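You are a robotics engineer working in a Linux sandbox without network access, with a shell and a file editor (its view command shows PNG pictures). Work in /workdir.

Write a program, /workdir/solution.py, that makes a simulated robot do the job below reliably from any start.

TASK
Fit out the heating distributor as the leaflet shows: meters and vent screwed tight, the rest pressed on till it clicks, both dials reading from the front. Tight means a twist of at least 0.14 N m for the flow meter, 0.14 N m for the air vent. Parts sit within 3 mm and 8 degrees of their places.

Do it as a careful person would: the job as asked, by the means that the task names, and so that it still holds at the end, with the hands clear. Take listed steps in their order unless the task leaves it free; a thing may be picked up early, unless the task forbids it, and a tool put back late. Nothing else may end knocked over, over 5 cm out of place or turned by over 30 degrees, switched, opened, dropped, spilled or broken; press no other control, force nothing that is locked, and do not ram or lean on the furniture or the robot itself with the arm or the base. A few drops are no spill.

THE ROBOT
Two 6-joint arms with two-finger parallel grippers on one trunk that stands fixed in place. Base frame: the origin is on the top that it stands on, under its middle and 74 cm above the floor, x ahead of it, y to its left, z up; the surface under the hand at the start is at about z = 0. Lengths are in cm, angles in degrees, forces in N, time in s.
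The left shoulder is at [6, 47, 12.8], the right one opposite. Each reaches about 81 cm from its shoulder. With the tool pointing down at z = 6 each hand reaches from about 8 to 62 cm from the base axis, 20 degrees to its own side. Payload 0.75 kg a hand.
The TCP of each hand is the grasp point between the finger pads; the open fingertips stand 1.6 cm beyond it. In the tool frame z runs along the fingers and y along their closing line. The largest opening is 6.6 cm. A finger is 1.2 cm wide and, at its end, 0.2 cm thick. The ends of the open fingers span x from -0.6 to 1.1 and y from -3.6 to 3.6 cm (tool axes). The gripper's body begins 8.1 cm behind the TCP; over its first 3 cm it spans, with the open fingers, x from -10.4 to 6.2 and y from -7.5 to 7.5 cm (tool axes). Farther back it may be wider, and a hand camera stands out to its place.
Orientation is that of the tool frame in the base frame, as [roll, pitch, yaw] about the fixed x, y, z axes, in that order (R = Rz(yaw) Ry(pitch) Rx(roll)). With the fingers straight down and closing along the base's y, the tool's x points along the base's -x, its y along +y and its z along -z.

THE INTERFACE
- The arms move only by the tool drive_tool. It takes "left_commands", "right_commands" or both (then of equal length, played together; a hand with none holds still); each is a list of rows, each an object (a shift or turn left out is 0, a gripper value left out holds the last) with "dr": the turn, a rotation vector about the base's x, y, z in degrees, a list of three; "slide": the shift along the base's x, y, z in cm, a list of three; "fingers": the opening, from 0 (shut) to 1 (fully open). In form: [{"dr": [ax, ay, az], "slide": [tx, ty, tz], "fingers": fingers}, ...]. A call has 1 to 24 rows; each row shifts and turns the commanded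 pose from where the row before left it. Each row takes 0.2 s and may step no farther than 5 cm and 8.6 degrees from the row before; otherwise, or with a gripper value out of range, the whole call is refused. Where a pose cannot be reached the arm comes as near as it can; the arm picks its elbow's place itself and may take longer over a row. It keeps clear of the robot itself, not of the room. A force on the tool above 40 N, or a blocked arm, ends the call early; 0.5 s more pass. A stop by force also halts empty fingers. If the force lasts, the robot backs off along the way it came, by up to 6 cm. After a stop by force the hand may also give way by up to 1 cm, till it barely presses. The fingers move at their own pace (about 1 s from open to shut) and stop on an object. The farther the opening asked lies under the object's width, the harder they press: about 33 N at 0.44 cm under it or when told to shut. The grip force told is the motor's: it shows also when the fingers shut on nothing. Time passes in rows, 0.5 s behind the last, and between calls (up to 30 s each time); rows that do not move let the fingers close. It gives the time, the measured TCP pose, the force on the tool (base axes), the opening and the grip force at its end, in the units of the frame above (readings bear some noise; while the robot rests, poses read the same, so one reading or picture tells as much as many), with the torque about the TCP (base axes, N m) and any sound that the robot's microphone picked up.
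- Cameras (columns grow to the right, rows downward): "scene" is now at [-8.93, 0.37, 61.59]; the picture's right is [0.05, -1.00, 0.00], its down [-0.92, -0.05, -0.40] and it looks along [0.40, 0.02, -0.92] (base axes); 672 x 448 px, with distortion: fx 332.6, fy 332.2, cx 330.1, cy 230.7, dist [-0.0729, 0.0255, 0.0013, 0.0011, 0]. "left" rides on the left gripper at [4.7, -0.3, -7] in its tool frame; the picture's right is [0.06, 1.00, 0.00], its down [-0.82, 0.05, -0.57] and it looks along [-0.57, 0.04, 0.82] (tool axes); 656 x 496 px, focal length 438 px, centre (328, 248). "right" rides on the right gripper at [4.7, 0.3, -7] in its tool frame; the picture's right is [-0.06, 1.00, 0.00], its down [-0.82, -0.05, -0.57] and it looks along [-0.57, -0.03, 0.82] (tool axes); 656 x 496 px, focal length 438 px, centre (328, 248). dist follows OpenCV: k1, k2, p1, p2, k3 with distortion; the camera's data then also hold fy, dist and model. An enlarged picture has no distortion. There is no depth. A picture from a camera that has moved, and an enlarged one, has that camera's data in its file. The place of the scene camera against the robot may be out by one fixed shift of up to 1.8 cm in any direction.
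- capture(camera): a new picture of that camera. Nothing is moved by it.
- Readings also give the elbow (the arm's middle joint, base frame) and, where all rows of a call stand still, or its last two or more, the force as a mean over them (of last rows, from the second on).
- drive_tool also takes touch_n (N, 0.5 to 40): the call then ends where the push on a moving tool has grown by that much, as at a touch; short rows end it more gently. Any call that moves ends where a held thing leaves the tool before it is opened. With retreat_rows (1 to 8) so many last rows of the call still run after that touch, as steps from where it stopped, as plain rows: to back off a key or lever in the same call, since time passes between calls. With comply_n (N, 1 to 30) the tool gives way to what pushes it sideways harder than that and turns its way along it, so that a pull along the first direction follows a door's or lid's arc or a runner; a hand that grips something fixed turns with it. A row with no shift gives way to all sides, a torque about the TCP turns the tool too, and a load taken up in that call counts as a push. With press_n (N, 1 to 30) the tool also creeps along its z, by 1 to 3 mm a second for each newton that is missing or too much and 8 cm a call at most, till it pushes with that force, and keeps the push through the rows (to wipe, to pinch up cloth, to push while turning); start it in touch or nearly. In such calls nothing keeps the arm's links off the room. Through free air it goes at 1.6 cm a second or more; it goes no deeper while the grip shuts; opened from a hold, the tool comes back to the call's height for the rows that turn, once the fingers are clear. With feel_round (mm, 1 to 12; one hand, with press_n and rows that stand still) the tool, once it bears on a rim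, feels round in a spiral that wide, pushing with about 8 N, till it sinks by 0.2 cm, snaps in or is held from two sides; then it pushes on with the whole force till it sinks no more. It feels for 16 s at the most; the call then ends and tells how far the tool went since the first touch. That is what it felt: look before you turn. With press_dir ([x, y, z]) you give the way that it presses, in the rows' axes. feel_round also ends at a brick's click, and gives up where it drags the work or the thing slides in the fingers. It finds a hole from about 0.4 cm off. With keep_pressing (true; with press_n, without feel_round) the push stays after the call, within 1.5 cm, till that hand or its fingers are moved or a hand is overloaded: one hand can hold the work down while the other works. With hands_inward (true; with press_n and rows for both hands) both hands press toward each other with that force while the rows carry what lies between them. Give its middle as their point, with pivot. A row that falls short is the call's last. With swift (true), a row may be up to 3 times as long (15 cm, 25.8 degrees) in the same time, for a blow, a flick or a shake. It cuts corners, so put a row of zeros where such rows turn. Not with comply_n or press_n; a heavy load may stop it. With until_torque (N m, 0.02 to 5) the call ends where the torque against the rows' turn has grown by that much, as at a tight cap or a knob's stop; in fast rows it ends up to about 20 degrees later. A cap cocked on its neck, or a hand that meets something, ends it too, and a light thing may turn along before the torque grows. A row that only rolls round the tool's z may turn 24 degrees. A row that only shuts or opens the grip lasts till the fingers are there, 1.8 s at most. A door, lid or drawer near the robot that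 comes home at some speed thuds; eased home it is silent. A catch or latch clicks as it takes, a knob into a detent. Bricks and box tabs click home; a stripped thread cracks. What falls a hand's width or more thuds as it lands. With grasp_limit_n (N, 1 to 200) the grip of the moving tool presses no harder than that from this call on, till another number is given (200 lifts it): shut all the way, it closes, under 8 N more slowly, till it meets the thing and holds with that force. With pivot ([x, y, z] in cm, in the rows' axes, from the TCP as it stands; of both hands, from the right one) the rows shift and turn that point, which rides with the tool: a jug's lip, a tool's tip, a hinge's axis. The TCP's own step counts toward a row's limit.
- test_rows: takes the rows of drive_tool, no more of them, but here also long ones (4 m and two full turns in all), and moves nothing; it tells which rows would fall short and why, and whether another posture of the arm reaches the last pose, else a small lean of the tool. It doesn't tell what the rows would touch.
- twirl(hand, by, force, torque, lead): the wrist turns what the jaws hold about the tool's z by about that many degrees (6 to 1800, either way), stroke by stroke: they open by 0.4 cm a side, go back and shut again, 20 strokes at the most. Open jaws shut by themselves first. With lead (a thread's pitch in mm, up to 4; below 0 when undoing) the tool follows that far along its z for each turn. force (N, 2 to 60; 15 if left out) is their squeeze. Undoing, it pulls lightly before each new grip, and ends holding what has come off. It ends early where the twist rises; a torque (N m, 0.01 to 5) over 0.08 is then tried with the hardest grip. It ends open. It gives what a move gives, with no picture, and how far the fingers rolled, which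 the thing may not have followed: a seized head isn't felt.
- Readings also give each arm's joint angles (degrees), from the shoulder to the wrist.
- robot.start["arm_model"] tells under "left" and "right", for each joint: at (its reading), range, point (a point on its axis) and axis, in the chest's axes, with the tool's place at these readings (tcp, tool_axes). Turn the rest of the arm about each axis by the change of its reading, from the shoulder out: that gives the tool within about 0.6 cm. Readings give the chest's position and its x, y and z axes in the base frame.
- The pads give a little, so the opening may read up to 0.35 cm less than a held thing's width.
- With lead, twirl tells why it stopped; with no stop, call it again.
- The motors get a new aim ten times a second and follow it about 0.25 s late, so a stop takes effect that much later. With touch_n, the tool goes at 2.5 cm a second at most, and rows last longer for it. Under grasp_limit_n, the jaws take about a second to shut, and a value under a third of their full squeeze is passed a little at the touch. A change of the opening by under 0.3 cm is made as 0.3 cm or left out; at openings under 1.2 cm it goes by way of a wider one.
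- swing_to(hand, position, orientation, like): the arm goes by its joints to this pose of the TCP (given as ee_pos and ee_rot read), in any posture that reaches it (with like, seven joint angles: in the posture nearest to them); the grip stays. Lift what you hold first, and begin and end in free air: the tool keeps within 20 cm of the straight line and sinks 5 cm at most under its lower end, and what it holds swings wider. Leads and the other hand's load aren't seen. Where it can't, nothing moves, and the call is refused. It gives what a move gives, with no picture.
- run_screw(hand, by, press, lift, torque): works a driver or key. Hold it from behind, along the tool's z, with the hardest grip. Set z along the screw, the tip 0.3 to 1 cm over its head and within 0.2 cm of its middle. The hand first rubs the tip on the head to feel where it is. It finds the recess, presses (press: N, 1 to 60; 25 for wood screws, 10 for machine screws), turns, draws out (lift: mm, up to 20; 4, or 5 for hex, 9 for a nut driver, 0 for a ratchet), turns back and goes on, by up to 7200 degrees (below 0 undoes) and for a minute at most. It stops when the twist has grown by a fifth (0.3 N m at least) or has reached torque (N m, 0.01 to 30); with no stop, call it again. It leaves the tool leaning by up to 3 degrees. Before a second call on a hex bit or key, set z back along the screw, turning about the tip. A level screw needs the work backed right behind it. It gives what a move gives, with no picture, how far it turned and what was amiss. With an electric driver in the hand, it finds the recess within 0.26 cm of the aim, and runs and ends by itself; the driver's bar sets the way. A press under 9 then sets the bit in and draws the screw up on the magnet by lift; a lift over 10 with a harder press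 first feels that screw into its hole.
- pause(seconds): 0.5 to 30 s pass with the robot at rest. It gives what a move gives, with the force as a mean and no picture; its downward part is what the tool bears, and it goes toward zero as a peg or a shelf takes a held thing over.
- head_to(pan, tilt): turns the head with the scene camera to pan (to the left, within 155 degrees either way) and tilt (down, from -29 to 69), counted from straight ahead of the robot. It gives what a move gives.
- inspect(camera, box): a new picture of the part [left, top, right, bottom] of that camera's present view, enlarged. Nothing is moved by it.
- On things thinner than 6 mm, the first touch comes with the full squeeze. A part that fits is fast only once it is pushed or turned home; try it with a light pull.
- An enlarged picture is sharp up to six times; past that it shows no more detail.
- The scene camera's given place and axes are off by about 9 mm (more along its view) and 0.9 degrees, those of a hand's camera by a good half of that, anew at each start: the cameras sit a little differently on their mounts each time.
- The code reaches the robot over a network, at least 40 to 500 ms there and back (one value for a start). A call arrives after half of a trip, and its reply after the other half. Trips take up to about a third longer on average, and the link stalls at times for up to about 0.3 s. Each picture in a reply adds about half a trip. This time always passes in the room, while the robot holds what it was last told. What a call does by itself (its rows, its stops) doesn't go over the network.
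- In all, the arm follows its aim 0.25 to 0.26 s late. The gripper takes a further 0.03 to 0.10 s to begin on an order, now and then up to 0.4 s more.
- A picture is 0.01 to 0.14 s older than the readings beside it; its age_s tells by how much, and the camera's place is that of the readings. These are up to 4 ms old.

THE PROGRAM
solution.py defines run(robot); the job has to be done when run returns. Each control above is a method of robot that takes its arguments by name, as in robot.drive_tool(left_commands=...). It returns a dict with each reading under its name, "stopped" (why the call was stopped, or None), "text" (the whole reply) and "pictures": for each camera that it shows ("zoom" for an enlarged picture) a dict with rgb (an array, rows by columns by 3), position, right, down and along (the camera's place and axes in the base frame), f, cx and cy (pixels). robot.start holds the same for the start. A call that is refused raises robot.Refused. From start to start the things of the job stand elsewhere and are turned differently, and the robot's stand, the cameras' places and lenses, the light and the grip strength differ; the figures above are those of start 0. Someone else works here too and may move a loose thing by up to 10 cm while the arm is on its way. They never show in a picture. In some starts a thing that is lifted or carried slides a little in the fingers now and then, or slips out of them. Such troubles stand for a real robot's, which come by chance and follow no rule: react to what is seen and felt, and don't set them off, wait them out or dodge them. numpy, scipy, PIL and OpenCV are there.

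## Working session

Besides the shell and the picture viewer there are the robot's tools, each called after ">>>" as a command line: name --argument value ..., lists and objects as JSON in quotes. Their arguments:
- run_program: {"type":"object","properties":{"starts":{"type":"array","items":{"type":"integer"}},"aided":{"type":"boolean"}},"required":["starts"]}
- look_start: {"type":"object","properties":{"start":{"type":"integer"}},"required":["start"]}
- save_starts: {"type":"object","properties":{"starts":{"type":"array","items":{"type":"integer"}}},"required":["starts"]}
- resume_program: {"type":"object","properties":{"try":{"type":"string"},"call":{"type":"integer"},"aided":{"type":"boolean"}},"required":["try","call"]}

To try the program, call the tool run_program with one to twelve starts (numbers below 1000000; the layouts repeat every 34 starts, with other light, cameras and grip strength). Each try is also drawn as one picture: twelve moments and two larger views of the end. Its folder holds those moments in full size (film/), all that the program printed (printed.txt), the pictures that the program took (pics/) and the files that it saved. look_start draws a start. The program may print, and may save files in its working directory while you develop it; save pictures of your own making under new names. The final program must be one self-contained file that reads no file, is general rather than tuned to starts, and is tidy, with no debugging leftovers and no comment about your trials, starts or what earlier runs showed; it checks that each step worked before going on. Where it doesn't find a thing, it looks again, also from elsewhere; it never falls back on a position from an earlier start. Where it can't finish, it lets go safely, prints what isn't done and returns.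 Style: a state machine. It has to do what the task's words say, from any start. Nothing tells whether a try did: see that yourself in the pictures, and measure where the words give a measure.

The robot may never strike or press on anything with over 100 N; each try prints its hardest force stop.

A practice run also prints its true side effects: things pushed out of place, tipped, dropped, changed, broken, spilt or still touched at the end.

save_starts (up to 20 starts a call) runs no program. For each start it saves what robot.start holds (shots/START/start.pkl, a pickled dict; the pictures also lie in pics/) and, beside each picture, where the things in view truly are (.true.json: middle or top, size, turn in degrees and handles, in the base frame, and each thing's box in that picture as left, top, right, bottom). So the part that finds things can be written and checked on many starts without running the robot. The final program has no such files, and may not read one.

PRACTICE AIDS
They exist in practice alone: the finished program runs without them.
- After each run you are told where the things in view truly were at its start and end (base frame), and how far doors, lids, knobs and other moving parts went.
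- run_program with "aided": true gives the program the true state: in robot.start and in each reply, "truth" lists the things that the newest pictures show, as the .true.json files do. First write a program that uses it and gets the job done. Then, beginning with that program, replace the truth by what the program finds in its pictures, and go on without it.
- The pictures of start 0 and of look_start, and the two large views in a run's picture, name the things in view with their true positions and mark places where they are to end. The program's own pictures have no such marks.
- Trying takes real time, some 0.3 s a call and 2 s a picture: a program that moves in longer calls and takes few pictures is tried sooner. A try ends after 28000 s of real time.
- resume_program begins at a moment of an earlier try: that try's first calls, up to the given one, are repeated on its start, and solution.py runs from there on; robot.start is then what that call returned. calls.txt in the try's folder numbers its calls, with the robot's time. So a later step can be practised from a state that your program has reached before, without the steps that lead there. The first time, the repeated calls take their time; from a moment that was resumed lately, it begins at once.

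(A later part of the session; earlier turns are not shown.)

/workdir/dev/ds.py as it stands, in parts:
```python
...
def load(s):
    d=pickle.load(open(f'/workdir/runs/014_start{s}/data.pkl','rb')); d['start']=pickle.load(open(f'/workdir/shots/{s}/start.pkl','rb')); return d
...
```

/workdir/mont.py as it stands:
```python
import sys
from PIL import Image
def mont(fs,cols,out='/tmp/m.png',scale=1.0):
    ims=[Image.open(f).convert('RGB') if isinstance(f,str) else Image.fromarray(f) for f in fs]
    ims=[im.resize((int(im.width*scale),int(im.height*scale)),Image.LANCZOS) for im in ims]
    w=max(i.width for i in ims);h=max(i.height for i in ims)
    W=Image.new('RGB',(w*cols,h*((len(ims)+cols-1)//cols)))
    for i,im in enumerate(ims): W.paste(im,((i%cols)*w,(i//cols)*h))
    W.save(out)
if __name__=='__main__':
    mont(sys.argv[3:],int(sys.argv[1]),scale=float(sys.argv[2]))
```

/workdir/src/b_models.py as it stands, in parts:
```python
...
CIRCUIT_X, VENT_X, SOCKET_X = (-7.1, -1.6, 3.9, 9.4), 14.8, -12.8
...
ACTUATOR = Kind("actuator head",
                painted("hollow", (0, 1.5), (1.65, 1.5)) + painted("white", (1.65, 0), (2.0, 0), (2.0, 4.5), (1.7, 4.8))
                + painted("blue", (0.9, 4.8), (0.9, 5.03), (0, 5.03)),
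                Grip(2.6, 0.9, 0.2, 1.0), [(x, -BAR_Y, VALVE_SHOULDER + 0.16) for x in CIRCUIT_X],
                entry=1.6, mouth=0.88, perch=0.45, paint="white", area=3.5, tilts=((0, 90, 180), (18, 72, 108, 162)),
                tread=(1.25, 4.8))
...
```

>>> run_program --starts '[0,2,3,6,13]' --aided true

```text
start 0: the program ran to its end; ended at 275 s after 240 calls; force stops 0; side effects: none; picture: runs/020_start0/film.png
truly, at the start (base frame, cm): heating distributor middle [30.1, 6.0, 5.5], turned -91.0 degrees; flow meter middle [41.0, 43.7, 4.8], turned -91.0 degrees; flow meter middle [41.0, 38.1, 4.8], turned -91.0 degrees; flow meter middle [40.9, 32.5, 4.8], turned -91.0 degrees; flow meter middle [41.8, 23.5, 2.4], turned -156.0 degrees; air vent middle [40.2, -32.0, 5.2], turned -91.0 degrees; lock collar middle [34.2, 28.8, 1.9], turned -91.0 degrees; lock collar middle [34.4, 37.7, 1.9], turned -168.0 degrees; lock collar middle [48.7, 33.0, 0.7], turned -121.0 degrees; lock collar middle [26.7, 37.5, 1.9], turned 94.0 degrees; adaptor ring middle [46.0, 40.2, 1.8], turned -30.0 degrees; adaptor ring middle [28.6, 45.9, 1.8], turned -29.0 degrees; adaptor ring middle [22.8, 45.6, 1.8], turned 105.0 degrees; adaptor ring middle [21.8, 29.4, 1.8], turned -26.0 degrees; actuator head middle [42.0, -1.6, 3.2], turned 43.0 degrees; actuator head middle [31.1, -26.1, 3.2], turned -117.0 degrees
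truly, at the end (base frame, cm): heating distributor middle [30.1, 6.0, 5.5], turned -91.0 degrees; flow meter middle [41.0, 43.7, 4.8], turned -91.0 degrees; flow meter middle [41.0, 38.1, 4.8], turned -91.0 degrees; flow meter middle [40.9, 32.5, 4.8], turned -91.0 degrees; flow meter middle [41.9, 23.1, 2.4], turned -77.0 degrees; air vent middle [40.2, -32.0, 5.2], turned -91.0 degrees; lock collar middle [34.2, 28.8, 1.9], turned -91.0 degrees; lock collar middle [34.4, 37.7, 1.9], turned -168.0 degrees; lock collar middle [48.7, 33.0, 0.7], turned -121.0 degrees; lock collar middle [26.7, 37.5, 1.9], turned 94.0 degrees; adaptor ring middle [46.0, 40.2, 1.8], turned -30.0 degrees; adaptor ring middle [28.6, 45.9, 1.8], turned -29.0 degrees; adaptor ring middle [22.8, 45.7, 1.8], turned 105.0 degrees; actuator head middle [42.3, -1.8, 3.2], turned -39.0 degrees; actuator head middle [26.5, 2.2, 10.8], turned -139.0 degrees; actuator head middle [12.9, -21.1, 2.0], turned 129.0 degrees
Not done: flow meter 1, flow meter 2, flow meter 3, flow meter 4, air vent 1, lock collar 1, lock collar 2, lock collar 3, lock collar 4, adaptor ring 1, adaptor ring 2, adaptor ring 4, actuator head 1, actuator head 2, actuator head 4, red dial 1, blue dial 1

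start 2: the program ran to its end; ended at 117 s after 88 calls; force stops 0; side effects: none; picture: runs/020_start2/film.png
truly, at the start (base frame, cm): heating distributor middle [31.5, -4.4, 5.5], turned -90.0 degrees; flow meter middle [42.2, 40.0, 1.2], turned 115.0 degrees; flow meter middle [42.0, 27.9, 4.8], turned -90.0 degrees; flow meter middle [42.0, 22.3, 4.8], turned -90.0 degrees; flow meter middle [42.1, 12.1, 2.4], turned -74.0 degrees; air vent middle [42.0, -42.2, 5.2], turned -90.0 degrees; lock collar middle [35.3, 18.5, 1.9], turned -90.0 degrees; lock collar middle [47.9, 30.7, 1.6], turned -119.0 degrees; lock collar middle [35.3, 34.6, 1.9], turned 57.0 degrees; lock collar middle [28.7, 18.5, 1.9], turned -90.0 degrees; adaptor ring middle [49.3, 21.4, 0.6], turned -162.0 degrees; adaptor ring middle [34.1, 28.0, 1.8], turned 167.0 degrees; adaptor ring middle [16.7, 24.4, 1.3], turned -88.0 degrees; adaptor ring middle [21.6, 34.8, 1.8], turned -13.0 degrees; actuator head middle [43.0, -8.0, 3.2], turned 27.0 degrees; actuator head middle [33.7, -42.0, 3.2], turned 21.0 degrees
truly, at the end (base frame, cm): heating distributor middle [31.5, -4.4, 5.5], turned -90.0 degrees; flow meter middle [42.2, 40.0, 1.2], turned 115.0 degrees; flow meter middle [42.0, 27.9, 4.8], turned -90.0 degrees; flow meter middle [42.0, 22.3, 4.8], turned -90.0 degrees; flow meter middle [42.1, 12.1, 2.4], turned -74.0 degrees; air vent middle [42.0, -42.2, 5.2], turned -90.0 degrees; lock collar middle [35.3, 18.5, 1.9], turned -90.0 degrees; lock collar middle [47.9, 30.7, 1.6], turned -119.0 degrees; lock collar middle [35.3, 34.6, 1.9], turned 57.0 degrees; lock collar middle [28.7, 18.5, 1.9], turned -90.0 degrees; adaptor ring middle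 [49.3, 21.4, 0.6], turned -162.0 degrees; adaptor ring middle [34.1, 28.0, 1.8], turned 167.0 degrees; adaptor ring middle [16.7, 24.4, 1.2], turned -88.0 degrees; adaptor ring middle [27.9, -2.7, 8.6], turned -13.0 degrees; actuator head middle [43.0, -8.0, 3.2], turned 27.0 degrees; actuator head middle [27.9, -2.7, 10.8], turned -162.0 degrees
Not done: flow meter 1, flow meter 2, flow meter 3, flow meter 4, air vent 1, lock collar 1, lock collar 2, lock collar 3, lock collar 4, adaptor ring 1, adaptor ring 3, adaptor ring 4, actuator head 1, actuator head 3, actuator head 4, red dial 1, blue dial 1

start 3: the program ran to its end; ended at 333 s after 242 calls; force stops 0; side effects: none; picture: runs/020_start3/film.png
truly, at the start (base frame, cm): heating distributor middle [31.5, -5.4, 5.5], turned -90.0 degrees; flow meter middle [41.9, 32.5, 4.8], turned -90.0 degrees; flow meter middle [41.9, 26.9, 4.8], turned -90.0 degrees; flow meter middle [41.9, 21.3, 4.8], turned -90.0 degrees; flow meter middle [41.9, 15.7, 4.8], turned -90.0 degrees; air vent middle [42.0, -43.2, 5.2], turned -90.0 degrees; lock collar middle [27.3, 23.0, 1.9], turned -62.0 degrees; lock collar middle [47.9, 30.2, 1.5], turned -179.0 degrees; lock collar middle [47.0, 17.6, 1.9], turned -68.0 degrees; lock collar middle [37.1, 32.0, 1.9], turned 30.0 degrees; adaptor ring middle [34.0, 26.1, 1.8], turned 27.0 degrees; adaptor ring middle [27.6, 30.1, 1.8], turned 5.0 degrees; adaptor ring middle [18.3, 19.2, 1.8], turned -173.0 degrees; adaptor ring middle [18.8, 33.2, 1.8], turned 96.0 degrees; actuator head middle [46.1, -16.2, 3.2], turned -76.0 degrees; actuator head middle [30.8, -42.7, 3.2], turned 99.0 degrees
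truly, at the end (base frame, cm): heating distributor middle [31.4, -5.3, 5.5], turned -90.0 degrees; flow meter middle [41.9, 32.6, 4.8], turned -90.0 degrees; flow meter middle [41.9, 27.0, 4.8], turned -90.0 degrees; flow meter middle [41.9, 21.4, 4.8], turned -90.0 degrees; flow meter middle [41.9, 15.8, 4.8], turned -90.0 degrees; air vent middle [42.0, -43.1, 5.2], turned -90.0 degrees; lock collar middle [27.3, 23.0, 1.9], turned -62.0 degrees; lock collar middle [47.9, 30.2, 1.5], turned -180.0 degrees; lock collar middle [47.0, 17.7, 1.9], turned -68.0 degrees; lock collar middle [37.1, 32.1, 1.9], turned 30.0 degrees; adaptor ring middle [27.6, 30.1, 1.8], turned 5.0 degrees; adaptor ring middle [18.3, 19.2, 1.8], turned -173.0 degrees; adaptor ring middle [18.8, 33.2, 1.8], turned 96.0 degrees; actuator head middle [46.1, -16.2, 3.2], turned -76.0 degrees; actuator head middle [27.8, 1.8, 10.9], turned -49.0 degrees; actuator head middle [23.0, -29.8, 3.2], turned 57.0 degrees
Not done: flow meter 1, flow meter 2, flow meter 3, flow meter 4, air vent 1, lock collar 1, lock collar 2, lock collar 3, lock collar 4, adaptor ring 2, adaptor ring 3, adaptor ring 4, actuator head 2, actuator head 3, actuator head 4, red dial 1, blue dial 1

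start 6: the program ran to its end; ended at 373 s after 280 calls; force stops 0; side effects: none; picture: runs/020_start6/film.png
truly, at the start (base frame, cm): heating distributor middle [38.8, -5.7, 5.5], turned 99.0 degrees; flow meter middle [42.2, 40.7, 1.2], turned 88.0 degrees; flow meter middle [42.0, 27.9, 4.8], turned -90.0 degrees; flow meter middle [42.0, 22.3, 4.8], turned -90.0 degrees; flow meter middle [42.0, 16.7, 4.8], turned -90.0 degrees; air vent middle [42.0, -42.2, 5.2], turned -90.0 degrees; lock collar middle [37.7, 24.3, 1.9], turned 180.0 degrees; lock collar middle [48.0, 33.9, 1.5], turned -80.0 degrees; lock collar middle [29.4, 28.5, 1.9], turned -112.0 degrees; lock collar middle [48.2, 18.7, 1.4], turned 98.0 degrees; adaptor ring middle [33.4, 18.4, 1.8], turned -140.0 degrees; adaptor ring middle [28.3, 35.1, 1.8], turned -99.0 degrees; adaptor ring middle [13.4, 22.3, 0.6], turned 151.0 degrees; adaptor ring middle [19.2, 35.6, 1.8], turned 30.0 degrees; actuator head middle [34.0, -27.5, 3.8], turned -90.0 degrees; actuator head middle [49.8, -40.6, 2.0], turned 102.0 degrees
truly, at the end (base frame, cm): heating distributor middle [38.8, -5.7, 5.5], turned 99.0 degrees; flow meter middle [42.2, 40.7, 1.2], turned 88.0 degrees; flow meter middle [42.0, 27.9, 4.8], turned -90.0 degrees; flow meter middle [42.0, 22.3, 4.8], turned -90.0 degrees; flow meter middle [42.0, 16.7, 4.8], turned -90.0 degrees; air vent middle [42.0, -42.2, 5.2], turned -90.0 degrees; lock collar middle [37.7, 24.3, 1.9], turned 180.0 degrees; lock collar middle [48.0, 33.9, 1.5], turned -79.0 degrees; lock collar middle [29.4, 28.5, 1.9], turned -112.0 degrees; lock collar middle [48.2, 18.7, 1.4], turned 99.0 degrees; adaptor ring middle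 [42.6, -6.9, 8.7], turned 170.0 degrees; adaptor ring middle [28.3, 35.1, 1.8], turned -99.0 degrees; adaptor ring middle [13.4, 22.3, 0.6], turned 151.0 degrees; adaptor ring middle [19.2, 35.6, 1.8], turned 30.0 degrees; actuator head middle [42.6, -6.9, 10.9], turned -82.0 degrees; actuator head middle [49.8, -40.6, 2.0], turned 102.0 degrees
Not done: flow meter 1, flow meter 2, flow meter 3, flow meter 4, air vent 1, lock collar 1, lock collar 2, lock collar 3, lock collar 4, adaptor ring 1, adaptor ring 3, adaptor ring 4, actuator head 1, actuator head 3, actuator head 4, red dial 1, blue dial 1

start 13: the program ran to its end; ended at 170 s after 94 calls; force stops 0; side effects: none; picture: runs/020_start13/film.png
truly, at the start (base frame, cm): heating distributor middle [31.5, -4.4, 5.5], turned -90.0 degrees; flow meter middle [42.0, 33.5, 4.8], turned -90.0 degrees; flow meter middle [42.0, 27.9, 4.8], turned -90.0 degrees; flow meter middle [42.0, 22.3, 4.8], turned -90.0 degrees; flow meter middle [42.0, 16.7, 4.8], turned -90.0 degrees; air vent middle [42.0, -42.2, 5.2], turned -90.0 degrees; lock collar middle [48.1, 21.2, 1.4], turned 123.0 degrees; lock collar middle [48.3, 31.5, 1.4], turned 44.0 degrees; lock collar middle [35.8, 20.8, 1.9], turned 2.0 degrees; lock collar middle [28.2, 24.0, 1.9], turned 43.0 degrees; adaptor ring middle [30.1, 31.8, 1.8], turned -100.0 degrees; adaptor ring middle [35.9, 27.1, 1.8], turned -24.0 degrees; adaptor ring middle [20.1, 19.6, 1.8], turned -15.0 degrees; adaptor ring middle [23.8, 33.5, 1.8], turned -113.0 degrees; actuator head middle [45.2, -19.1, 3.2], turned 44.0 degrees; actuator head middle [35.8, -38.0, 3.2], turned -178.0 degrees
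truly, at the end (base frame, cm): heating distributor middle [31.5, -4.4, 5.5], turned -90.0 degrees; flow meter middle [42.0, 33.5, 4.8], turned -90.0 degrees; flow meter middle [42.0, 27.9, 4.8], turned -90.0 degrees; flow meter middle [42.0, 22.3, 4.8], turned -90.0 degrees; flow meter middle [42.0, 16.7, 4.8], turned -90.0 degrees; air vent middle [42.0, -42.2, 5.2], turned -90.0 degrees; lock collar middle [48.1, 21.2, 1.4], turned 123.0 degrees; lock collar middle [48.3, 31.5, 1.4], turned 44.0 degrees; lock collar middle [35.8, 20.8, 1.9], turned 1.0 degrees; lock collar middle [28.2, 24.0, 1.9], turned 43.0 degrees; adaptor ring middle [30.1, 31.8, 1.8], turned -100.0 degrees; adaptor ring middle [20.1, 19.6, 1.8], turned -15.0 degrees; adaptor ring middle [23.8, 33.5, 1.8], turned -114.0 degrees; actuator head middle [27.9, 2.8, 10.8], turned -174.0 degrees; actuator head middle [35.8, -38.0, 3.2], turned -178.0 degrees; actuator head middle [21.9, -28.3, 3.2], turned -77.0 degrees
Not done: flow meter 1, flow meter 2, flow meter 3, flow meter 4, air vent 1, lock collar 1, lock collar 2, lock collar 3, lock collar 4, adaptor ring 2, adaptor ring 3, adaptor ring 4, actuator head 2, actuator head 3, actuator head 4, red dial 1, blue dial 1
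```

```bash
cd /workdir && for s in 0 2 3 6 13; do echo == $s; W=170 ./L 20 $s | grep -E "WANT|EXP|heard|PERCH|MISH" | cut -c1-130 | head -48; done
```

```text
== 0
WANT adaptor ring 3 [21.8, 29.4, 1.8] [21.86 29.16 1.65]
WANT actuator head 1 [31.1, -26.1, 3.2] [30.47 -26.55 3.32]
PERCH #39 t62 cpu15 ('adaptor ring', 2) left sb0.0 at [26.12 2.03 12.16] tilt 0 cost 0.1 left slant 0 open 4.3 elbow 72
 #47 drive_tool heard: snap
PERCH #62 t92 cpu18 ('actuator head', 2) right sb0.0 at [26.33 1.96 14.01] tilt 2 cost 4.2 right slant 61 open 5.1 elbow 105
EXP gripped [([26.4, 2.3, 10.8], -139.0, [8.2, 13.4])]
EXP first False
EXP again 0 False [([26.5, 2.2, 10.8], -94.0, [8.2, 13.3])]
EXP again 1 False [([26.4, 2.2, 10.8], -50.0, [8.2, 13.3])]
EXP again 2 False [([26.4, 2.2, 10.8], -5.0, [8.2, 13.3])]
EXP again 3 False [([26.4, 2.3, 10.8], 41.0, [8.2, 13.3])]
EXP again 4 False [([26.5, 2.2, 10.8], 86.0, [8.2, 13.3])]
EXP again 5 False [([26.5, 2.2, 10.8], 130.0, [8.2, 13.3])]
EXP again 6 False [([26.5, 2.2, 10.8], 175.0, [8.2, 13.3])]
EXP again 7 False [([26.4, 2.3, 10.8], -139.0, [8.2, 13.3])]
== 2
WANT adaptor ring 3 [21.6, 34.8, 1.8] [21.14 34.95 1.67]
WANT actuator head 1 [33.7, -42.0, 3.2] [33.52 -42.04 3.11]
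PERCH #39 t60 cpu14 ('adaptor ring', 1) left sb0.0 at [27.45 -2.51 12.09] tilt 0 cost 1.1 left slant 10 open 4.3 elbow 67
 #48 drive_tool heard: snap
PERCH #64 t91 cpu16 ('actuator head', 1) right sb0.0 at [27.68 -2.59 13.8] tilt 2 cost 3.3 right slant 51 open 5.1 elbow 106
EXP gripped [([27.9, -2.7, 10.9], -162.0, [8.4, 13.5])]
 #84 drive_tool heard: snap
EXP first True
== 3
WANT adaptor ring 0 [34.0, 26.1, 1.8] [34.06 25.98 1.75]
WANT actuator head 1 [30.8, -42.7, 3.2] [30.7 -42.91 3.21]
PERCH #39 t70 cpu14 ('adaptor ring', 0) left sb0.0 at [27.75 1.82 12.5] tilt 1 cost 0.2 left slant 1 open 4.3 elbow 69
 #46 drive_tool heard: snap
PERCH #62 t106 cpu16 ('actuator head', 0) right sb0.0 at [28.03 1.8 13.58] tilt 3 cost 4.4 right slant 64 open 5.1 elbow 107
EXP gripped [([27.8, 1.8, 10.8], -48.0, [8.2, 13.3])]
EXP first False
 #84 drive_tool heard: pop
EXP again 0 False [([27.8, 1.9, 10.9], -3.0, [8.3, 13.5])]
EXP again 1 False [([27.8, 1.9, 10.9], 42.0, [8.3, 13.5])]
EXP again 2 False [([27.8, 1.9, 10.9], 88.0, [8.3, 13.4])]
EXP again 3 False [([27.8, 1.9, 10.9], 133.0, [8.3, 13.5])]
EXP again 4 False [([27.8, 1.9, 10.9], 178.0, [8.3, 13.5])]
EXP again 5 False [([27.8, 1.9, 10.9], -137.0, [8.3, 13.5])]
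EXP again 6 False [([27.8, 1.9, 10.9], -93.0, [8.3, 13.4])]
EXP again 7 False [([27.8, 1.9, 10.9], -49.0, [8.3, 13.5])]
== 6
WANT adaptor ring 0 [33.4, 18.4, 1.8] [33.68 18.37 1.63]
WANT actuator head 0 [34.0, -27.5, 3.8] [33.9 -27.62 3.73]
PERCH #59 t103 cpu14 ('adaptor ring', 1) right sb0.6 at [42.32 -7.18 12.45] tilt 1 cost 1.1 right slant 10 open 4.3 elbow 67
 #77 drive_tool heard: snap
PERCH #91 t144 cpu17 ('actuator head', 1) right sb0.0 at [42.41 -7.08 14.38] tilt 0 cost 1.3 right slant 10 open 5.1 elbow 65
EXP gripped [([42.6, -6.8, 10.8], -76.0, [8.2, 13.3])]
EXP first False
 #118 drive_tool heard: pop
EXP again 0 False [([42.5, -6.9, 10.9], -31.0, [8.3, 13.5])]
EXP again 1 False [([42.6, -6.9, 10.9], 12.0, [8.3, 13.5])]
EXP again 2 False [([42.6, -6.9, 10.9], 56.0, [8.3, 13.5])]
EXP again 3 False [([42.6, -6.9, 10.9], 101.0, [8.3, 13.5])]
EXP again 4 False [([42.5, -6.9, 10.9], 146.0, [8.3, 13.5])]
EXP again 5 False [([42.6, -6.9, 10.9], -170.0, [8.3, 13.5])]
EXP again 6 False [([42.6, -6.9, 10.9], -126.0, [8.3, 13.5])]
EXP again 7 False [([42.6, -6.9, 10.9], -81.0, [8.3, 13.5])]
== 13
WANT adaptor ring 1 [35.9, 27.1, 1.8] [36.46 27.26 1.66]
WANT actuator head 0 [45.2, -19.1, 3.2] [45.89 -19.07 3.22]
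PERCH #39 t77 cpu12 ('adaptor ring', 0) left sb0.0 at [28.19 2.83 12.34] tilt 0 cost 0.1 left slant 0 open 4.3 elbow 71
 #52 drive_tool heard: snap
PERCH #70 t127 cpu15 ('actuator head', 0) right sb0.0 at [28.47 2.55 13.74] tilt 2 cost 4.4 right slant 65 open 5.1 elbow 105
EXP gripped [([27.9, 2.8, 10.9], -174.0, [8.4, 13.5])]
 #90 drive_tool heard: snap
EXP first True
```

```bash
cd /workdir
python3 - <<'E'
import pickle,cv2,numpy as np
d=pickle.load(open('runs/009_start0/data.pkl','rb'))
print([(i,p.get('name')) for i,p in enumerate(d)])
E
ls runs/001_start0/pics runs/002_start0/pics 2>/dev/null | head -40
```

```text
[(0, 'collar'), (1, 'collar'), (2, 'collar'), (3, 'collar'), (4, 'ring'), (5, 'ring'), (6, 'ring'), (7, 'ring'), (8, 'meter'), (9, 'meter'), (10, 'meter'), (11, 'meter'), (12, 'lmeter'), (13, 'lmeter'), (14, 'lmeter'), (15, 'lmeter'), (16, 'socket'), (17, 'socket'), (18, 'socket'), (19, 'socket'), (20, 'valve'), (21, 'valve'), (22, 'valve'), (23, 'valve'), (24, 'boss'), (25, 'boss'), (26, 'boss'), (27, 'boss'), (28, 'dial'), (29, 'dial'), (30, 'dial'), (31, 'dial'), (32, 'vent'), (33, 'vent'), (34, 'vent'), (35, 'vent'), (36, 'act'), (37, 'act'), (38, 'act'), (39, 'act'), (40, 'act'), (41, 'act'), (42, 'act'), (43, 'act'), (44, 'act'), (45, 'act')]
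runs/002_start0/pics:
000_left.json
000_left.png
000_right.json
000_right.png
000_scene.json
000_scene.png
002_scene.json
002_scene.png
003_zoom.json
003_zoom.png
004_zoom.json
004_zoom.png
005_zoom.json
005_zoom.png
006_zoom.json
006_zoom.png
007_zoom.json
007_zoom.png
```

```bash
cd /workdir && python3 mont.py 3 0.75 runs/002_start0/pics/00[2-7]_*.png
```

```text
(no output)
```

View /tmp/m.png

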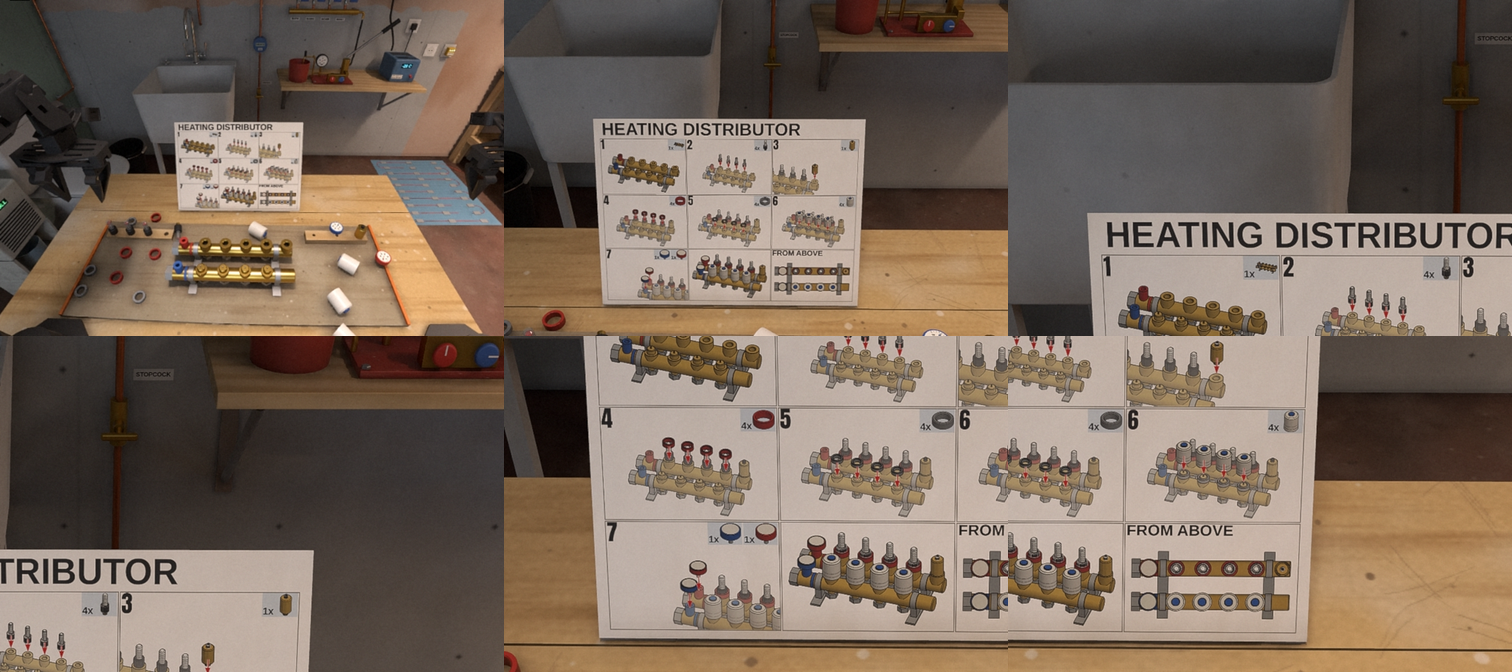

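```bash
cd /workdir && W=150 ./L 15 2 | grep -E "^(PICK|SET_DOWN|PERCH|PRESS)|heard|MISHAP" | awk '{k=$1" "$5$6$7; if (k!=p || $1 ~ /^#/) print; p=k}' | grep -vE "flow meter|air vent" | cut -c1-120 | head -100
```

```text
MISHAP #54 perch stopped in row 8 (left hand) at 40 N 
MISHAP #73 pick something is in the fingers' way
PICK #474 t777 cpu30 ('lock collar', 3) left sb0.0 at [35.01 34.65 1.91] tilt 0 cost 5.1 left slant 0 open 4.5
SET_DOWN #483 t787 cpu30 ('lock collar', 3) left sb0.0 at [11.02 9.09 3.11] tilt 0 cost 5.0 left slant 1 open 4.5
PICK #493 t804 cpu31 ('lock collar', 3) right sb0.6 at [11.06 8.97 0.41] tilt 0 cost 3.1 right slant 0 open 4.5
PERCH #502 t815 cpu31 ('lock collar', 3) right sb0.6 at [34.63 -13.41 16.4] tilt 1 cost 3.1 right slant 0 open 4.5
PRESS #511 t823 cpu31 ('lock collar', 3) right sb0.6
 #513 drive_tool heard: snap
PICK #521 t835 cpu32 ('lock collar', 2) left sb0.0 at [47.78 30.86 1.58] tilt 36 cost 5.1 left slant 6 open 4.5
PERCH #531 t846 cpu32 ('lock collar', 2) left sb0.0 at [35.22 -8.03 16.95] tilt 3 cost 5.1 left slant 30 open 4.5
PICK #556 t871 cpu36 ('lock collar', 2) left sb0.7 at [35.06 18.56 1.87] tilt 0 cost 5.1 left slant 5 open 4.5
SET_DOWN #565 t880 cpu37 ('lock collar', 2) left sb0.7 at [10.93 8.84 3.05] tilt 0 cost 5.0 left slant 6 open 4.5
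PICK #574 t897 cpu37 ('lock collar', 2) right sb1.3 at [10.99 9.03 0.37] tilt 0 cost 3.1 right slant 0 open 4.5
PERCH #583 t907 cpu38 ('lock collar', 2) right sb1.3 at [34.56 -8.09 17.01] tilt 0 cost 3.1 right slant 0 open 4.5
PRESS #590 t913 cpu38 ('lock collar', 2) right sb1.3
 #591 drive_tool heard: snap
PICK #599 t925 cpu39 ('lock collar', 1) left sb0.0 at [28.46 18.64 1.84] tilt 0 cost 3.9 left slant 5 open 4.5
PERCH #610 t936 cpu39 ('lock collar', 1) left sb0.0 at [34.73 -2.73 16.06] tilt 3 cost 3.7 left slant 5 open 4.5
MISHAP #635 perch the lock collar doesn't go into its seat
PERCH #639 t964 cpu40 ('lock collar', 1) left sb1.0 at [34.86 -2.92 17.51] tilt 5 cost 3.7 left slant 5 open 4.5
PRESS #648 t972 cpu40 ('lock collar', 1) left sb1.0
 #651 drive_tool heard: snap|stopped in row 1 (left hand) at 40 N 
MISHAP #651 press stopped in row 1 (left hand) at 40 N 
 #652 drive_tool heard: pop
SET_DOWN #654 t981 cpu40 ('lock collar', 1) left sb3.0 at [34.81 -2.62 16.27] tilt 5 cost 0.3 left slant 4 open 4.5
PICK #661 t988 cpu41 ('lock collar', 1) left sb3.6 at [31.05 33.48 1.87] tilt 0 cost 3.8 left slant 5 open 4.5
PERCH #670 t998 cpu41 ('lock collar', 1) left sb3.6 at [34.8 -2.57 16.52] tilt 3 cost 3.7 left slant 5 open 4.5
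PRESS #679 t1006 cpu41 ('lock collar', 1) left sb3.6
 #682 drive_tool heard: snap|stopped in row 1 (left hand) at 40 N 
MISHAP #682 press stopped in row 1 (left hand) at 40 N 
 #683 drive_tool heard: pop
PERCH #686 t1012 cpu42 ('lock collar', 1) left sb4.6 at [34.81 -2.36 15.66] tilt 4 cost 3.8 left slant 4 open 4.5
PRESS #695 t1019 cpu42 ('lock collar', 1) left sb4.6
 #696 drive_tool heard: snap
PICK #818 t1149 cpu55 ('adaptor ring', 3) left sb0.0 at [33.87 28.1 1.76] tilt 0 cost 2.1 left slant 0 open 4.3
SET_DOWN #829 t1159 cpu55 ('adaptor ring', 3) left sb0.0 at [11.02 8.96 3.06] tilt 0 cost 2.0 left slant 0 open 4.3
PICK #839 t1176 cpu56 ('adaptor ring', 3) right sb0.6 at [11.07 9. 0.32] tilt 0 cost 0.1 right slant 0 open 4.3
PERCH #848 t1185 cpu56 ('adaptor ring', 3) right sb0.6 at [27.71 -13.44 11.55] tilt 1 cost 0.0 right slant 0 open 4.3
PRESS #853 t1189 cpu56 ('adaptor ring', 3) right sb0.6
 #855 drive_tool heard: snap
PICK #863 t1201 cpu57 ('adaptor ring', 2) left sb0.0 at [21.31 34.82 1.79] tilt 0 cost 1.1 left slant 10 open 4.3
PERCH #872 t1212 cpu57 ('adaptor ring', 2) left sb0.0 at [27.73 -8.2 12.04] tilt 0 cost 0.9 left slant 10 open 4.3
PRESS #882 t1221 cpu57 ('adaptor ring', 2) left sb0.0
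 #886 drive_tool heard: snap|stopped in row 1 (left hand) at 40 N 
MISHAP #886 press stopped in row 1 (left hand) at 40 N 
 #889 drive_tool heard: pop|stopped in row 3 (left hand) at 40 N 
MISHAP #889 carry stopped in row 3 (left hand) at 40 N 
MISHAP #891 put_away no place to set the adaptor ring down
PERCH #895 t1230 cpu58 ('adaptor ring', 2) left sb4.0 at [27.6 -7.92 10.39] tilt 1 cost 0.9 left slant 12 open 4.3
PRESS #904 t1237 cpu58 ('adaptor ring', 2) left sb4.0
 #906 drive_tool heard: snap
PICK #913 t1248 cpu59 ('adaptor ring', 1) left sb0.0 at [48.9 21.61 0.67] tilt 0 cost 0.3 left slant 0 open 4.3
PERCH #922 t1258 cpu59 ('adaptor ring', 1) left sb0.0 at [27.69 -2.4 12.46] tilt 0 cost 0.0 left slant 0 open 4.3
PRESS #931 t1265 cpu60 ('adaptor ring', 1) left sb0.0
 #933 drive_tool heard: snap
PICK #947 t1293 cpu61 ('adaptor ring', 0) left sb0.0 at [16.23 24.52 1.13] tilt 30 cost 1.0 left slant 30 open 4.3
PERCH #956 t1302 cpu61 ('adaptor ring', 0) left sb0.0 at [27.31 3.29 12.01] tilt 0 cost 0.0 left slant 1 open 4.3
PRESS #963 t1308 cpu61 ('adaptor ring', 0) left sb0.0
 #965 drive_tool heard: snap
PICK #973 t1322 cpu62 ('actuator head', 0) right sb0.0 at [33.66 -41.8 3.41] tilt 90 cost 4.3 right slant 45 open 5.1
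PERCH #984 t1336 cpu63 ('actuator head', 0) right sb0.0 at [27.59 2.94 13.53] tilt 1 cost 2.8 right slant 46 open 5.1
PICK #999 t1350 cpu63 ('actuator head', 0) right sb0.0 at [27.6 3.1 10.77] tilt 0 cost 0.1 right slant 0 open 5.1
PRESS #1005 t1355 cpu64 ('actuator head', 0) right sb0.0
PICK #1017 t1365 cpu64 ('actuator head', 0) right sb1.0 at [27.63 3.1 10.73] tilt 0 cost 0.1 right slant 0 open 5.1
PRESS #1024 t1371 cpu64 ('actuator head', 0) right sb1.0
MISHAP #1029 press stopped in row 1 (right hand) at 40 N 
PICK #1033 t1379 cpu65 ('actuator head', 0) right sb2.0 at [27.56 3.07 10.82] tilt 0 cost 0.1 right slant 0 open 5.1
PRESS #1038 t1384 cpu65 ('actuator head', 0) right sb2.0
MISHAP #1043 press stopped in row 1 (right hand) at 40 N 
PICK #1047 t1392 cpu65 ('actuator head', 0) right sb3.0 at [27.61 3.03 10.79] tilt 0 cost 0.1 right slant 0 open 5.1
PRESS #1055 t1400 cpu65 ('actuator head', 0) right sb3.0
MISHAP #1060 press stopped in row 1 (right hand) at 40 N 
PICK #1064 t1407 cpu66 ('actuator head', 0) right sb4.0 at [27.64 3.08 10.78] tilt 0 cost 0.1 right slant 0 open 5.1
PRESS #1070 t1413 cpu66 ('actuator head', 0) right sb4.0
PICK #1082 t1422 cpu67 ('actuator head', 0) right sb5.0 at [27.65 3.09 10.76] tilt 0 cost 0.1 right slant 0 open 5.1
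PRESS #1090 t1429 cpu67 ('actuator head', 0) right sb5.0
MISHAP #1095 press stopped in row 1 (right hand) at 40 N 
PICK #1099 t1437 cpu67 ('actuator head', 0) right sb6.0 at [27.63 3.03 10.77] tilt 0 cost 0.1 right slant 0 open 5.1
PRESS #1104 t1441 cpu67 ('actuator head', 0) right sb6.0
MISHAP #1110 press stopped in row 1 (right hand) at 40 N 
PICK #1114 t1450 cpu68 ('actuator head', 0) right sb7.0 at [27.59 3. 10.78] tilt 0 cost 0.1 right slant 0 open 5.1
PRESS #1122 t1457 cpu68 ('actuator head', 0) right sb7.0
MISHAP #1128 press stopped in row 1 (right hand) at 40 N 
PICK #1132 t1466 cpu68 ('actuator head', 0) right sb8.0 at [27.59 3.01 10.78] tilt 0 cost 0.1 right slant 0 open 5.1
PRESS #1137 t1471 cpu68 ('actuator head', 0) right sb8.0
PICK #1149 t1484 cpu69 ('actuator head', 1) right sb0.0 at [18.27 -38.97 3.26] tilt 89 cost 4.5 right slant 34 open 5.1
PERCH #1159 t1496 cpu70 ('actuator head', 1) right sb0.0 at [27.83 -2.31 13.86] tilt 2 cost 3.5 right slant 55 open 5.1
PICK #1173 t1516 cpu71 ('actuator head', 1) left sb0.0 at [27.51 -2.41 10.81] tilt 0 cost 0.2 left slant 0 open 5.1
PRESS #1178 t1521 cpu71 ('actuator head', 1) left sb0.0
PICK #1186 t1536 cpu72 ('actuator head', 2) right sb0.0 at [42.8 -7.76 3.42] tilt 90 cost 4.5 right slant 40 open 5.1
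PERCH #1196 t1548 cpu73 ('actuator head', 2) right sb0.0 at [27.85 -8.17 13.85] tilt 2 cost 3.2 right slant 50 open 5.1
PICK #1213 t1568 cpu74 ('actuator head', 2) right sb0.0 at [27.42 -7.89 10.81] tilt 0 cost 0.1 right slant 0 open 5.1
PRESS #1221 t1575 cpu74 ('actuator head', 2) right sb0.0
PICK #1233 t1584 cpu75 ('actuator head', 2) right sb1.0 at [27.38 -7.92 10.8] tilt 0 cost 0.1 right slant 0 open 5.1
PRESS #1241 t1591 cpu75 ('actuator head', 2) right sb1.0
PICK #1253 t1600 cpu75 ('actuator head', 2) right sb2.0 at [27.36 -7.96 10.8] tilt 0 cost 0.1 right slant 0 open 5.1
PRESS #1258 t1605 cpu76 ('actuator head', 2) right sb2.0
PICK #1270 t1614 cpu76 ('actuator head', 2) right sb3.0 at [27.41 -8. 10.82] tilt 0 cost 0.1 right slant 0 open 5.1
PRESS #1278 t1621 cpu76 ('actuator head', 2) right sb3.0
PICK #1290 t1630 cpu77 ('actuator head', 2) right sb4.0 at [27.35 -7.95 10.81] tilt 0 cost 0.1 right slant 0 open 5.1
```

```bash
cd /workdir && export OMP_NUM_THREADS=1; python3 - <<'E'
import pickle,glob,json,numpy as np,itertools
for s in (0,2,3,4,6,7,9,11,13,14,15,16):
    d=pickle.load(open(f'runs/014_start{s}/data.pkl','rb'))
    lists=[]
    def add(T):
        if T: lists.append([tuple(t['centre'][:2])+(t['tilt'],) for t in T if t['name']=='actuator head'])
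    add(d['truth'])
    for p in d['hand']: add(p.get('truth'))
    for f in glob.glob(f'shots/{s}/pics/*.true.json'):
        T=json.load(open(f)); T=T if isinstance(T,list) else T.get('things',T.get('truth'))
        add(T)
    pts=[]
    def idx(c):
        for i,p in enumerate(pts):
            if np.hypot(p[0]-c[0],p[1]-c[1])<2.5: return i
        pts.append(c); return len(pts)-1
    before=set()
    for L in lists:
        I=[idx(c) for c in L]
        before|={(a,b) for a,b in itertools.combinations(I,2)}
    D=[t for t in d['truth'] if t['name']=='heating distributor'][0]
    print(s,D['centre'][:2],D['yaw'],pts,sorted(before))
E
for s in 2 13; do W=150 ./L 20 $s 76 95 | grep -E "push|heard|spot"; done
```

```text
0 [30.1, 6.0] -91.0 [(42.0, -1.6, 90), (31.1, -26.1, 90)] [(0, 1)]
2 [31.5, -4.4] -90.0 [(43.0, -8.0, 90), (33.7, -42.0, 90)] [(0, 1)]
3 [31.5, -5.4] -90.0 [(46.1, -16.2, 90), (30.8, -42.7, 90)] [(0, 1)]
4 [32.3, 5.9] 139.0 [(51.6, -17.5, 90), (51.1, -23.0, 90)] [(0, 1)]
6 [38.8, -5.7] 99.0 [(34.0, -27.5, 0), (49.8, -40.6, 91)] [(0, 1)]
7 [33.2, -6.0] -14.0 [(29.9, -24.3, 90), (35.9, -37.6, 90)] [(0, 1)]
9 [31.5, -4.4] -90.0 [(43.8, -4.4, 90), (35.1, -36.6, 90)] [(0, 1)]
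11 [31.5, -4.4] -90.0 [(46.8, -26.3, 92), (30.7, -31.7, 90)] [(0, 1)]
13 [31.5, -4.4] -90.0 [(45.2, -19.1, 90), (35.8, -38.0, 90)] [(0, 1)]
14 [31.5, -4.4] -90.0 [(45.2, -8.7, 90), (35.5, -43.7, 90)] [(0, 1)]
15 [31.5, -4.4] -90.0 [(43.1, -12.4, 90), (36.5, -43.7, 90)] [(0, 1)]
16 [31.5, -4.4] -90.0 [(45.9, -18.9, 90), (32.3, -36.7, 90)] [(0, 1)]
 spot #77 True sup 0.79 agr 0.89 shr 1.00 moved [-0. 0.01 0.01] 0 tilt 0 seat [-0. -0.03 0.2] TRUE [0.04 0.1 -0.06] tilt 0 yaw -162.0 z [8.4, 13.5]
 push -6.0 rel [0.04 -0.03 0.08] [-0.03 0.16] F [2.1, 2.1, 11.2] T [0.2, 0.05, 0.0] w 3.90/33
 push -11.0 rel [0.05 -0.03 0.07] [-0.03 0.16] F [5.6, 9.5, 21.3] T [-0.31, 0.07, 0.04] w 3.90/34
 #84 drive_tool heard: snap
 push -16.0 rel [0.03 0.03 -0.03] [0.02 0.03] F [2.4, 2.7, 20.2] T [0.08, -0.07, 0.02] w 3.90/33
 spot #79 True sup 0.69 agr 0.88 shr 1.00 moved [-0.06 0.02 0.11] 0 tilt 0 seat [0.03 0.01 0.2] TRUE [-0. 0.17 -0.07] tilt 0 yaw -174.0 z [8.4, 13.5]
 spot #83 True sup 0.72 agr 0.94 shr 1.00 moved [-0.02 0.02 0.02] 0 tilt 0 seat [0.02 -0.02 0.22] TRUE [0.01 0.11 -0.1] tilt 0 yaw -174.0 z [8.4, 13.5
 push -6.0 rel [-0.05 0.03 0.18] [0.3 -0.22] F [4.4, -7.9, 14.6] T [-0.03, -0.08, 0.0] w 3.90/32
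 push -11.0 rel [-0.07 0.03 0.17] [0.41 -0.39] F [2.1, -5.4, 18.0] T [-0.25, -0.09, -0.02] w 3.90/32
 #90 drive_tool heard: snap
 push -16.0 rel [-0.02 0.01 0.09] [0.36 -0.31] F [2.9, -8.8, 21.6] T [0.01, 0.16, -0.03] w 3.90/32
```

```bash
cd /workdir && W=130 ./L 20 3 42 47 | grep -E "push|heard|down"; W=130 ./L 20 3 76 100 | grep -vE "settle"; echo; W=130 ./L 20 6 70 78 | grep -E "push|heard|down";  W=130 ./L 20 6 110 132 | grep -vE "settle"
```

```text
 down #43 [-0.01 0.03 -0.07] rel [-0.03 -0.01 0.48] [0.17 0.08] F [0.4, -2.9, 5.9] T [0.28, 0.06, 0.01] w 3.07/33
 down #44 [0.01 -0.03 0.09] rel [0.02 0.01 0.03] [0.02 -0.09] F [5.7, -10.0, 13.7] T [0.32, 0.3, 0.07] w 3.07/32
 push -6.0 rel [0.03 0.02 0.02] [-0.14 -0.26] F [6.0, -12.9, 18.3] T [0.34, 0.1, -0.01] w 3.07/33
 #46 drive_tool heard: snap
 push -11.0 rel [0.01 0. -0.07] [-0.08 -0.13] F [7.2, -12.1, 20.9] T [0.32, 0.24, -0.03] w 3.07/33
 spot #76 True sup 0.76 agr 0.97 shr 1.00 moved [-0.02 -0. -0.] 0 tilt 0 seat [-0.03 -0.07 0.06] TRUE [-0.03 0.18 0.] tilt 0 yaw -
 shut #79 tool moved [0.02 0.01 -0.06] F [3.2, -5.9, -0.3] T [0.26, 0.17, 0.0] w 3.89/33
EXP gripped [([27.8, 1.8, 10.8], -48.0, [8.2, 13.3])]
 push -6.0 rel [-0.06 0.04 -0.03] [0.17 -0.05] F [7.0, -12.1, 16.9] T [0.3, 0.01, 0.0] w 3.89/33
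 push -11.0 rel [-0.05 0.05 -0.02] [-0.1 0.01] F [2.4, -2.1, 11.8] T [-0.36, -0.29, -0.05] w 3.89/33
 push -16.0 rel [-0.06 0.05 -0.02] [-0.1 0.01] F [9.2, -14.9, 24.2] T [0.29, -0.17, 0.01] w 3.89/33
EXP first False
 #84 drive_tool heard: pop
 D none
 hold #86 True sup 0.73 agr 0.97 shr 1.00 moved [0.02 -0.11 -0.08] turn 0.5 grip [0.01 0.01 0.6] w 3.89 
 down #90 [-0. -0.01 -0.1] rel [0.02 -0.01 0.5] [-0.12 0.04] F [0.3, -2.2, 4.2] T [0.29, 0.03, 0.06] w 3.89/33
 down #91 [0.05 0.01 0.24] rel [-0. 0.05 0.14] [-0.15 -0.06] F [2.9, -8.9, 13.9] T [0.38, 0.3, 0.1] w 3.89/33
 push -6.0 rel [0.01 0.04 0.14] [-0.32 0.09] F [5.1, -9.3, 16.2] T [0.15, -0.1, 0.02] w 3.89/33
 push -11.0 rel [-0. 0.02 0.13] [-0.49 0.23] F [7.1, -13.6, 21.0] T [0.26, -0.05, 0.01] w 3.89/33
 push -16.0 rel [-0.03 -0.01 0.12] [-0.47 0.33] F [9.6, -17.2, 25.9] T [0.24, -0.08, -0.01] w 3.89/33
 D 0.55 624 [0.01 0.01 -0.02 0.03 0.12 0.05]
EXP again 0 False [([27.8, 1.9, 10.9], -3.0, [8.3, 13.5])]
 spot #100 True sup 0.76 agr 0.97 shr 1.00 moved [-0.02 -0.01 0.07] 1 tilt 0 seat [-0.03 -0.03 0.19] TRUE [-0.07 0.17 -0.06] tilt 

 down #76 [0.03 0.11 0.52] F [6.8, 8.0, 16.9] T [-0.43, 0.38, 0.01] w 2.45/0
 #77 drive_tool heard: snap
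 push -11.0 [-0. -0. 0.2 0.43 0.01 -0.09] F [10.9, 10.3, 18.6] T [-0.19, 0.07, 0.0] w 2.48/0
 shut #113 tool moved [0.03 0.04 0.02] F [-1.7, -0.6, 0.1] T [0.07, -0.19, 0.0] w 3.91/29
EXP gripped [([42.6, -6.8, 10.8], -76.0, [8.2, 13.3])]
 push -6.0 rel [0.07 -0.03 0.11] [-0.49 0.08] F [11.5, 12.8, 18.0] T [-0.42, 0.04, -0.01] w 3.91/30
 push -11.0 rel [0.05 0.02 0.08] [-0.58 -0.13] F [4.6, 3.3, 15.5] T [0.27, -0.39, 0.08] w 3.91/30
 push -16.0 rel [0.04 0.06 0.07] [-0.65 -0.19] F [17.8, 17.8, 24.9] T [-0.25, 0.12, 0.01] w 3.91/30
EXP first False
 #118 drive_tool heard: pop
 D none
 hold #120 False sup 0.71 agr 0.51 shr 1.00 moved [0. 0. 0.] turn 0.0 grip [0.28 -0.04 0.68] w 3.91 TRUE [-0.11 -0.22 1.37] tilt 1
 down #123 [-0.07 0.02 -0.14] rel [0.03 0.07 0.46] [0. -0.08] F [2.6, 5.2, 2.6] T [-0.32, 0.11, 0.01] w 3.91/30
 down #124 [-0.03 0.05 0.3] rel [0.07 0.01 0.2] [-0.38 0.15] F [9.9, 10.3, 15.4] T [-0.44, 0.43, 0.03] w 3.91/30
 push -6.0 rel [0.07 0.02 0.19] [-0.28 0.14] F [11.2, 12.3, 17.4] T [0.18, 0.17, -0.05] w 3.91/30
 push -11.0 rel [0.04 0.05 0.18] [-0.06 0.32] F [1.9, 2.2, 15.9] T [0.53, -0.13, -0.07] w 3.91/30
 push -16.0 rel [-0. 0.05 0.17] [0.13 0.31] F [2.1, 3.7, 18.0] T [0.61, -0.17, -0.05] w 3.91/30
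EXP again 0 False [([42.5, -6.9, 10.9], -31.0, [8.3, 13.5])]
```

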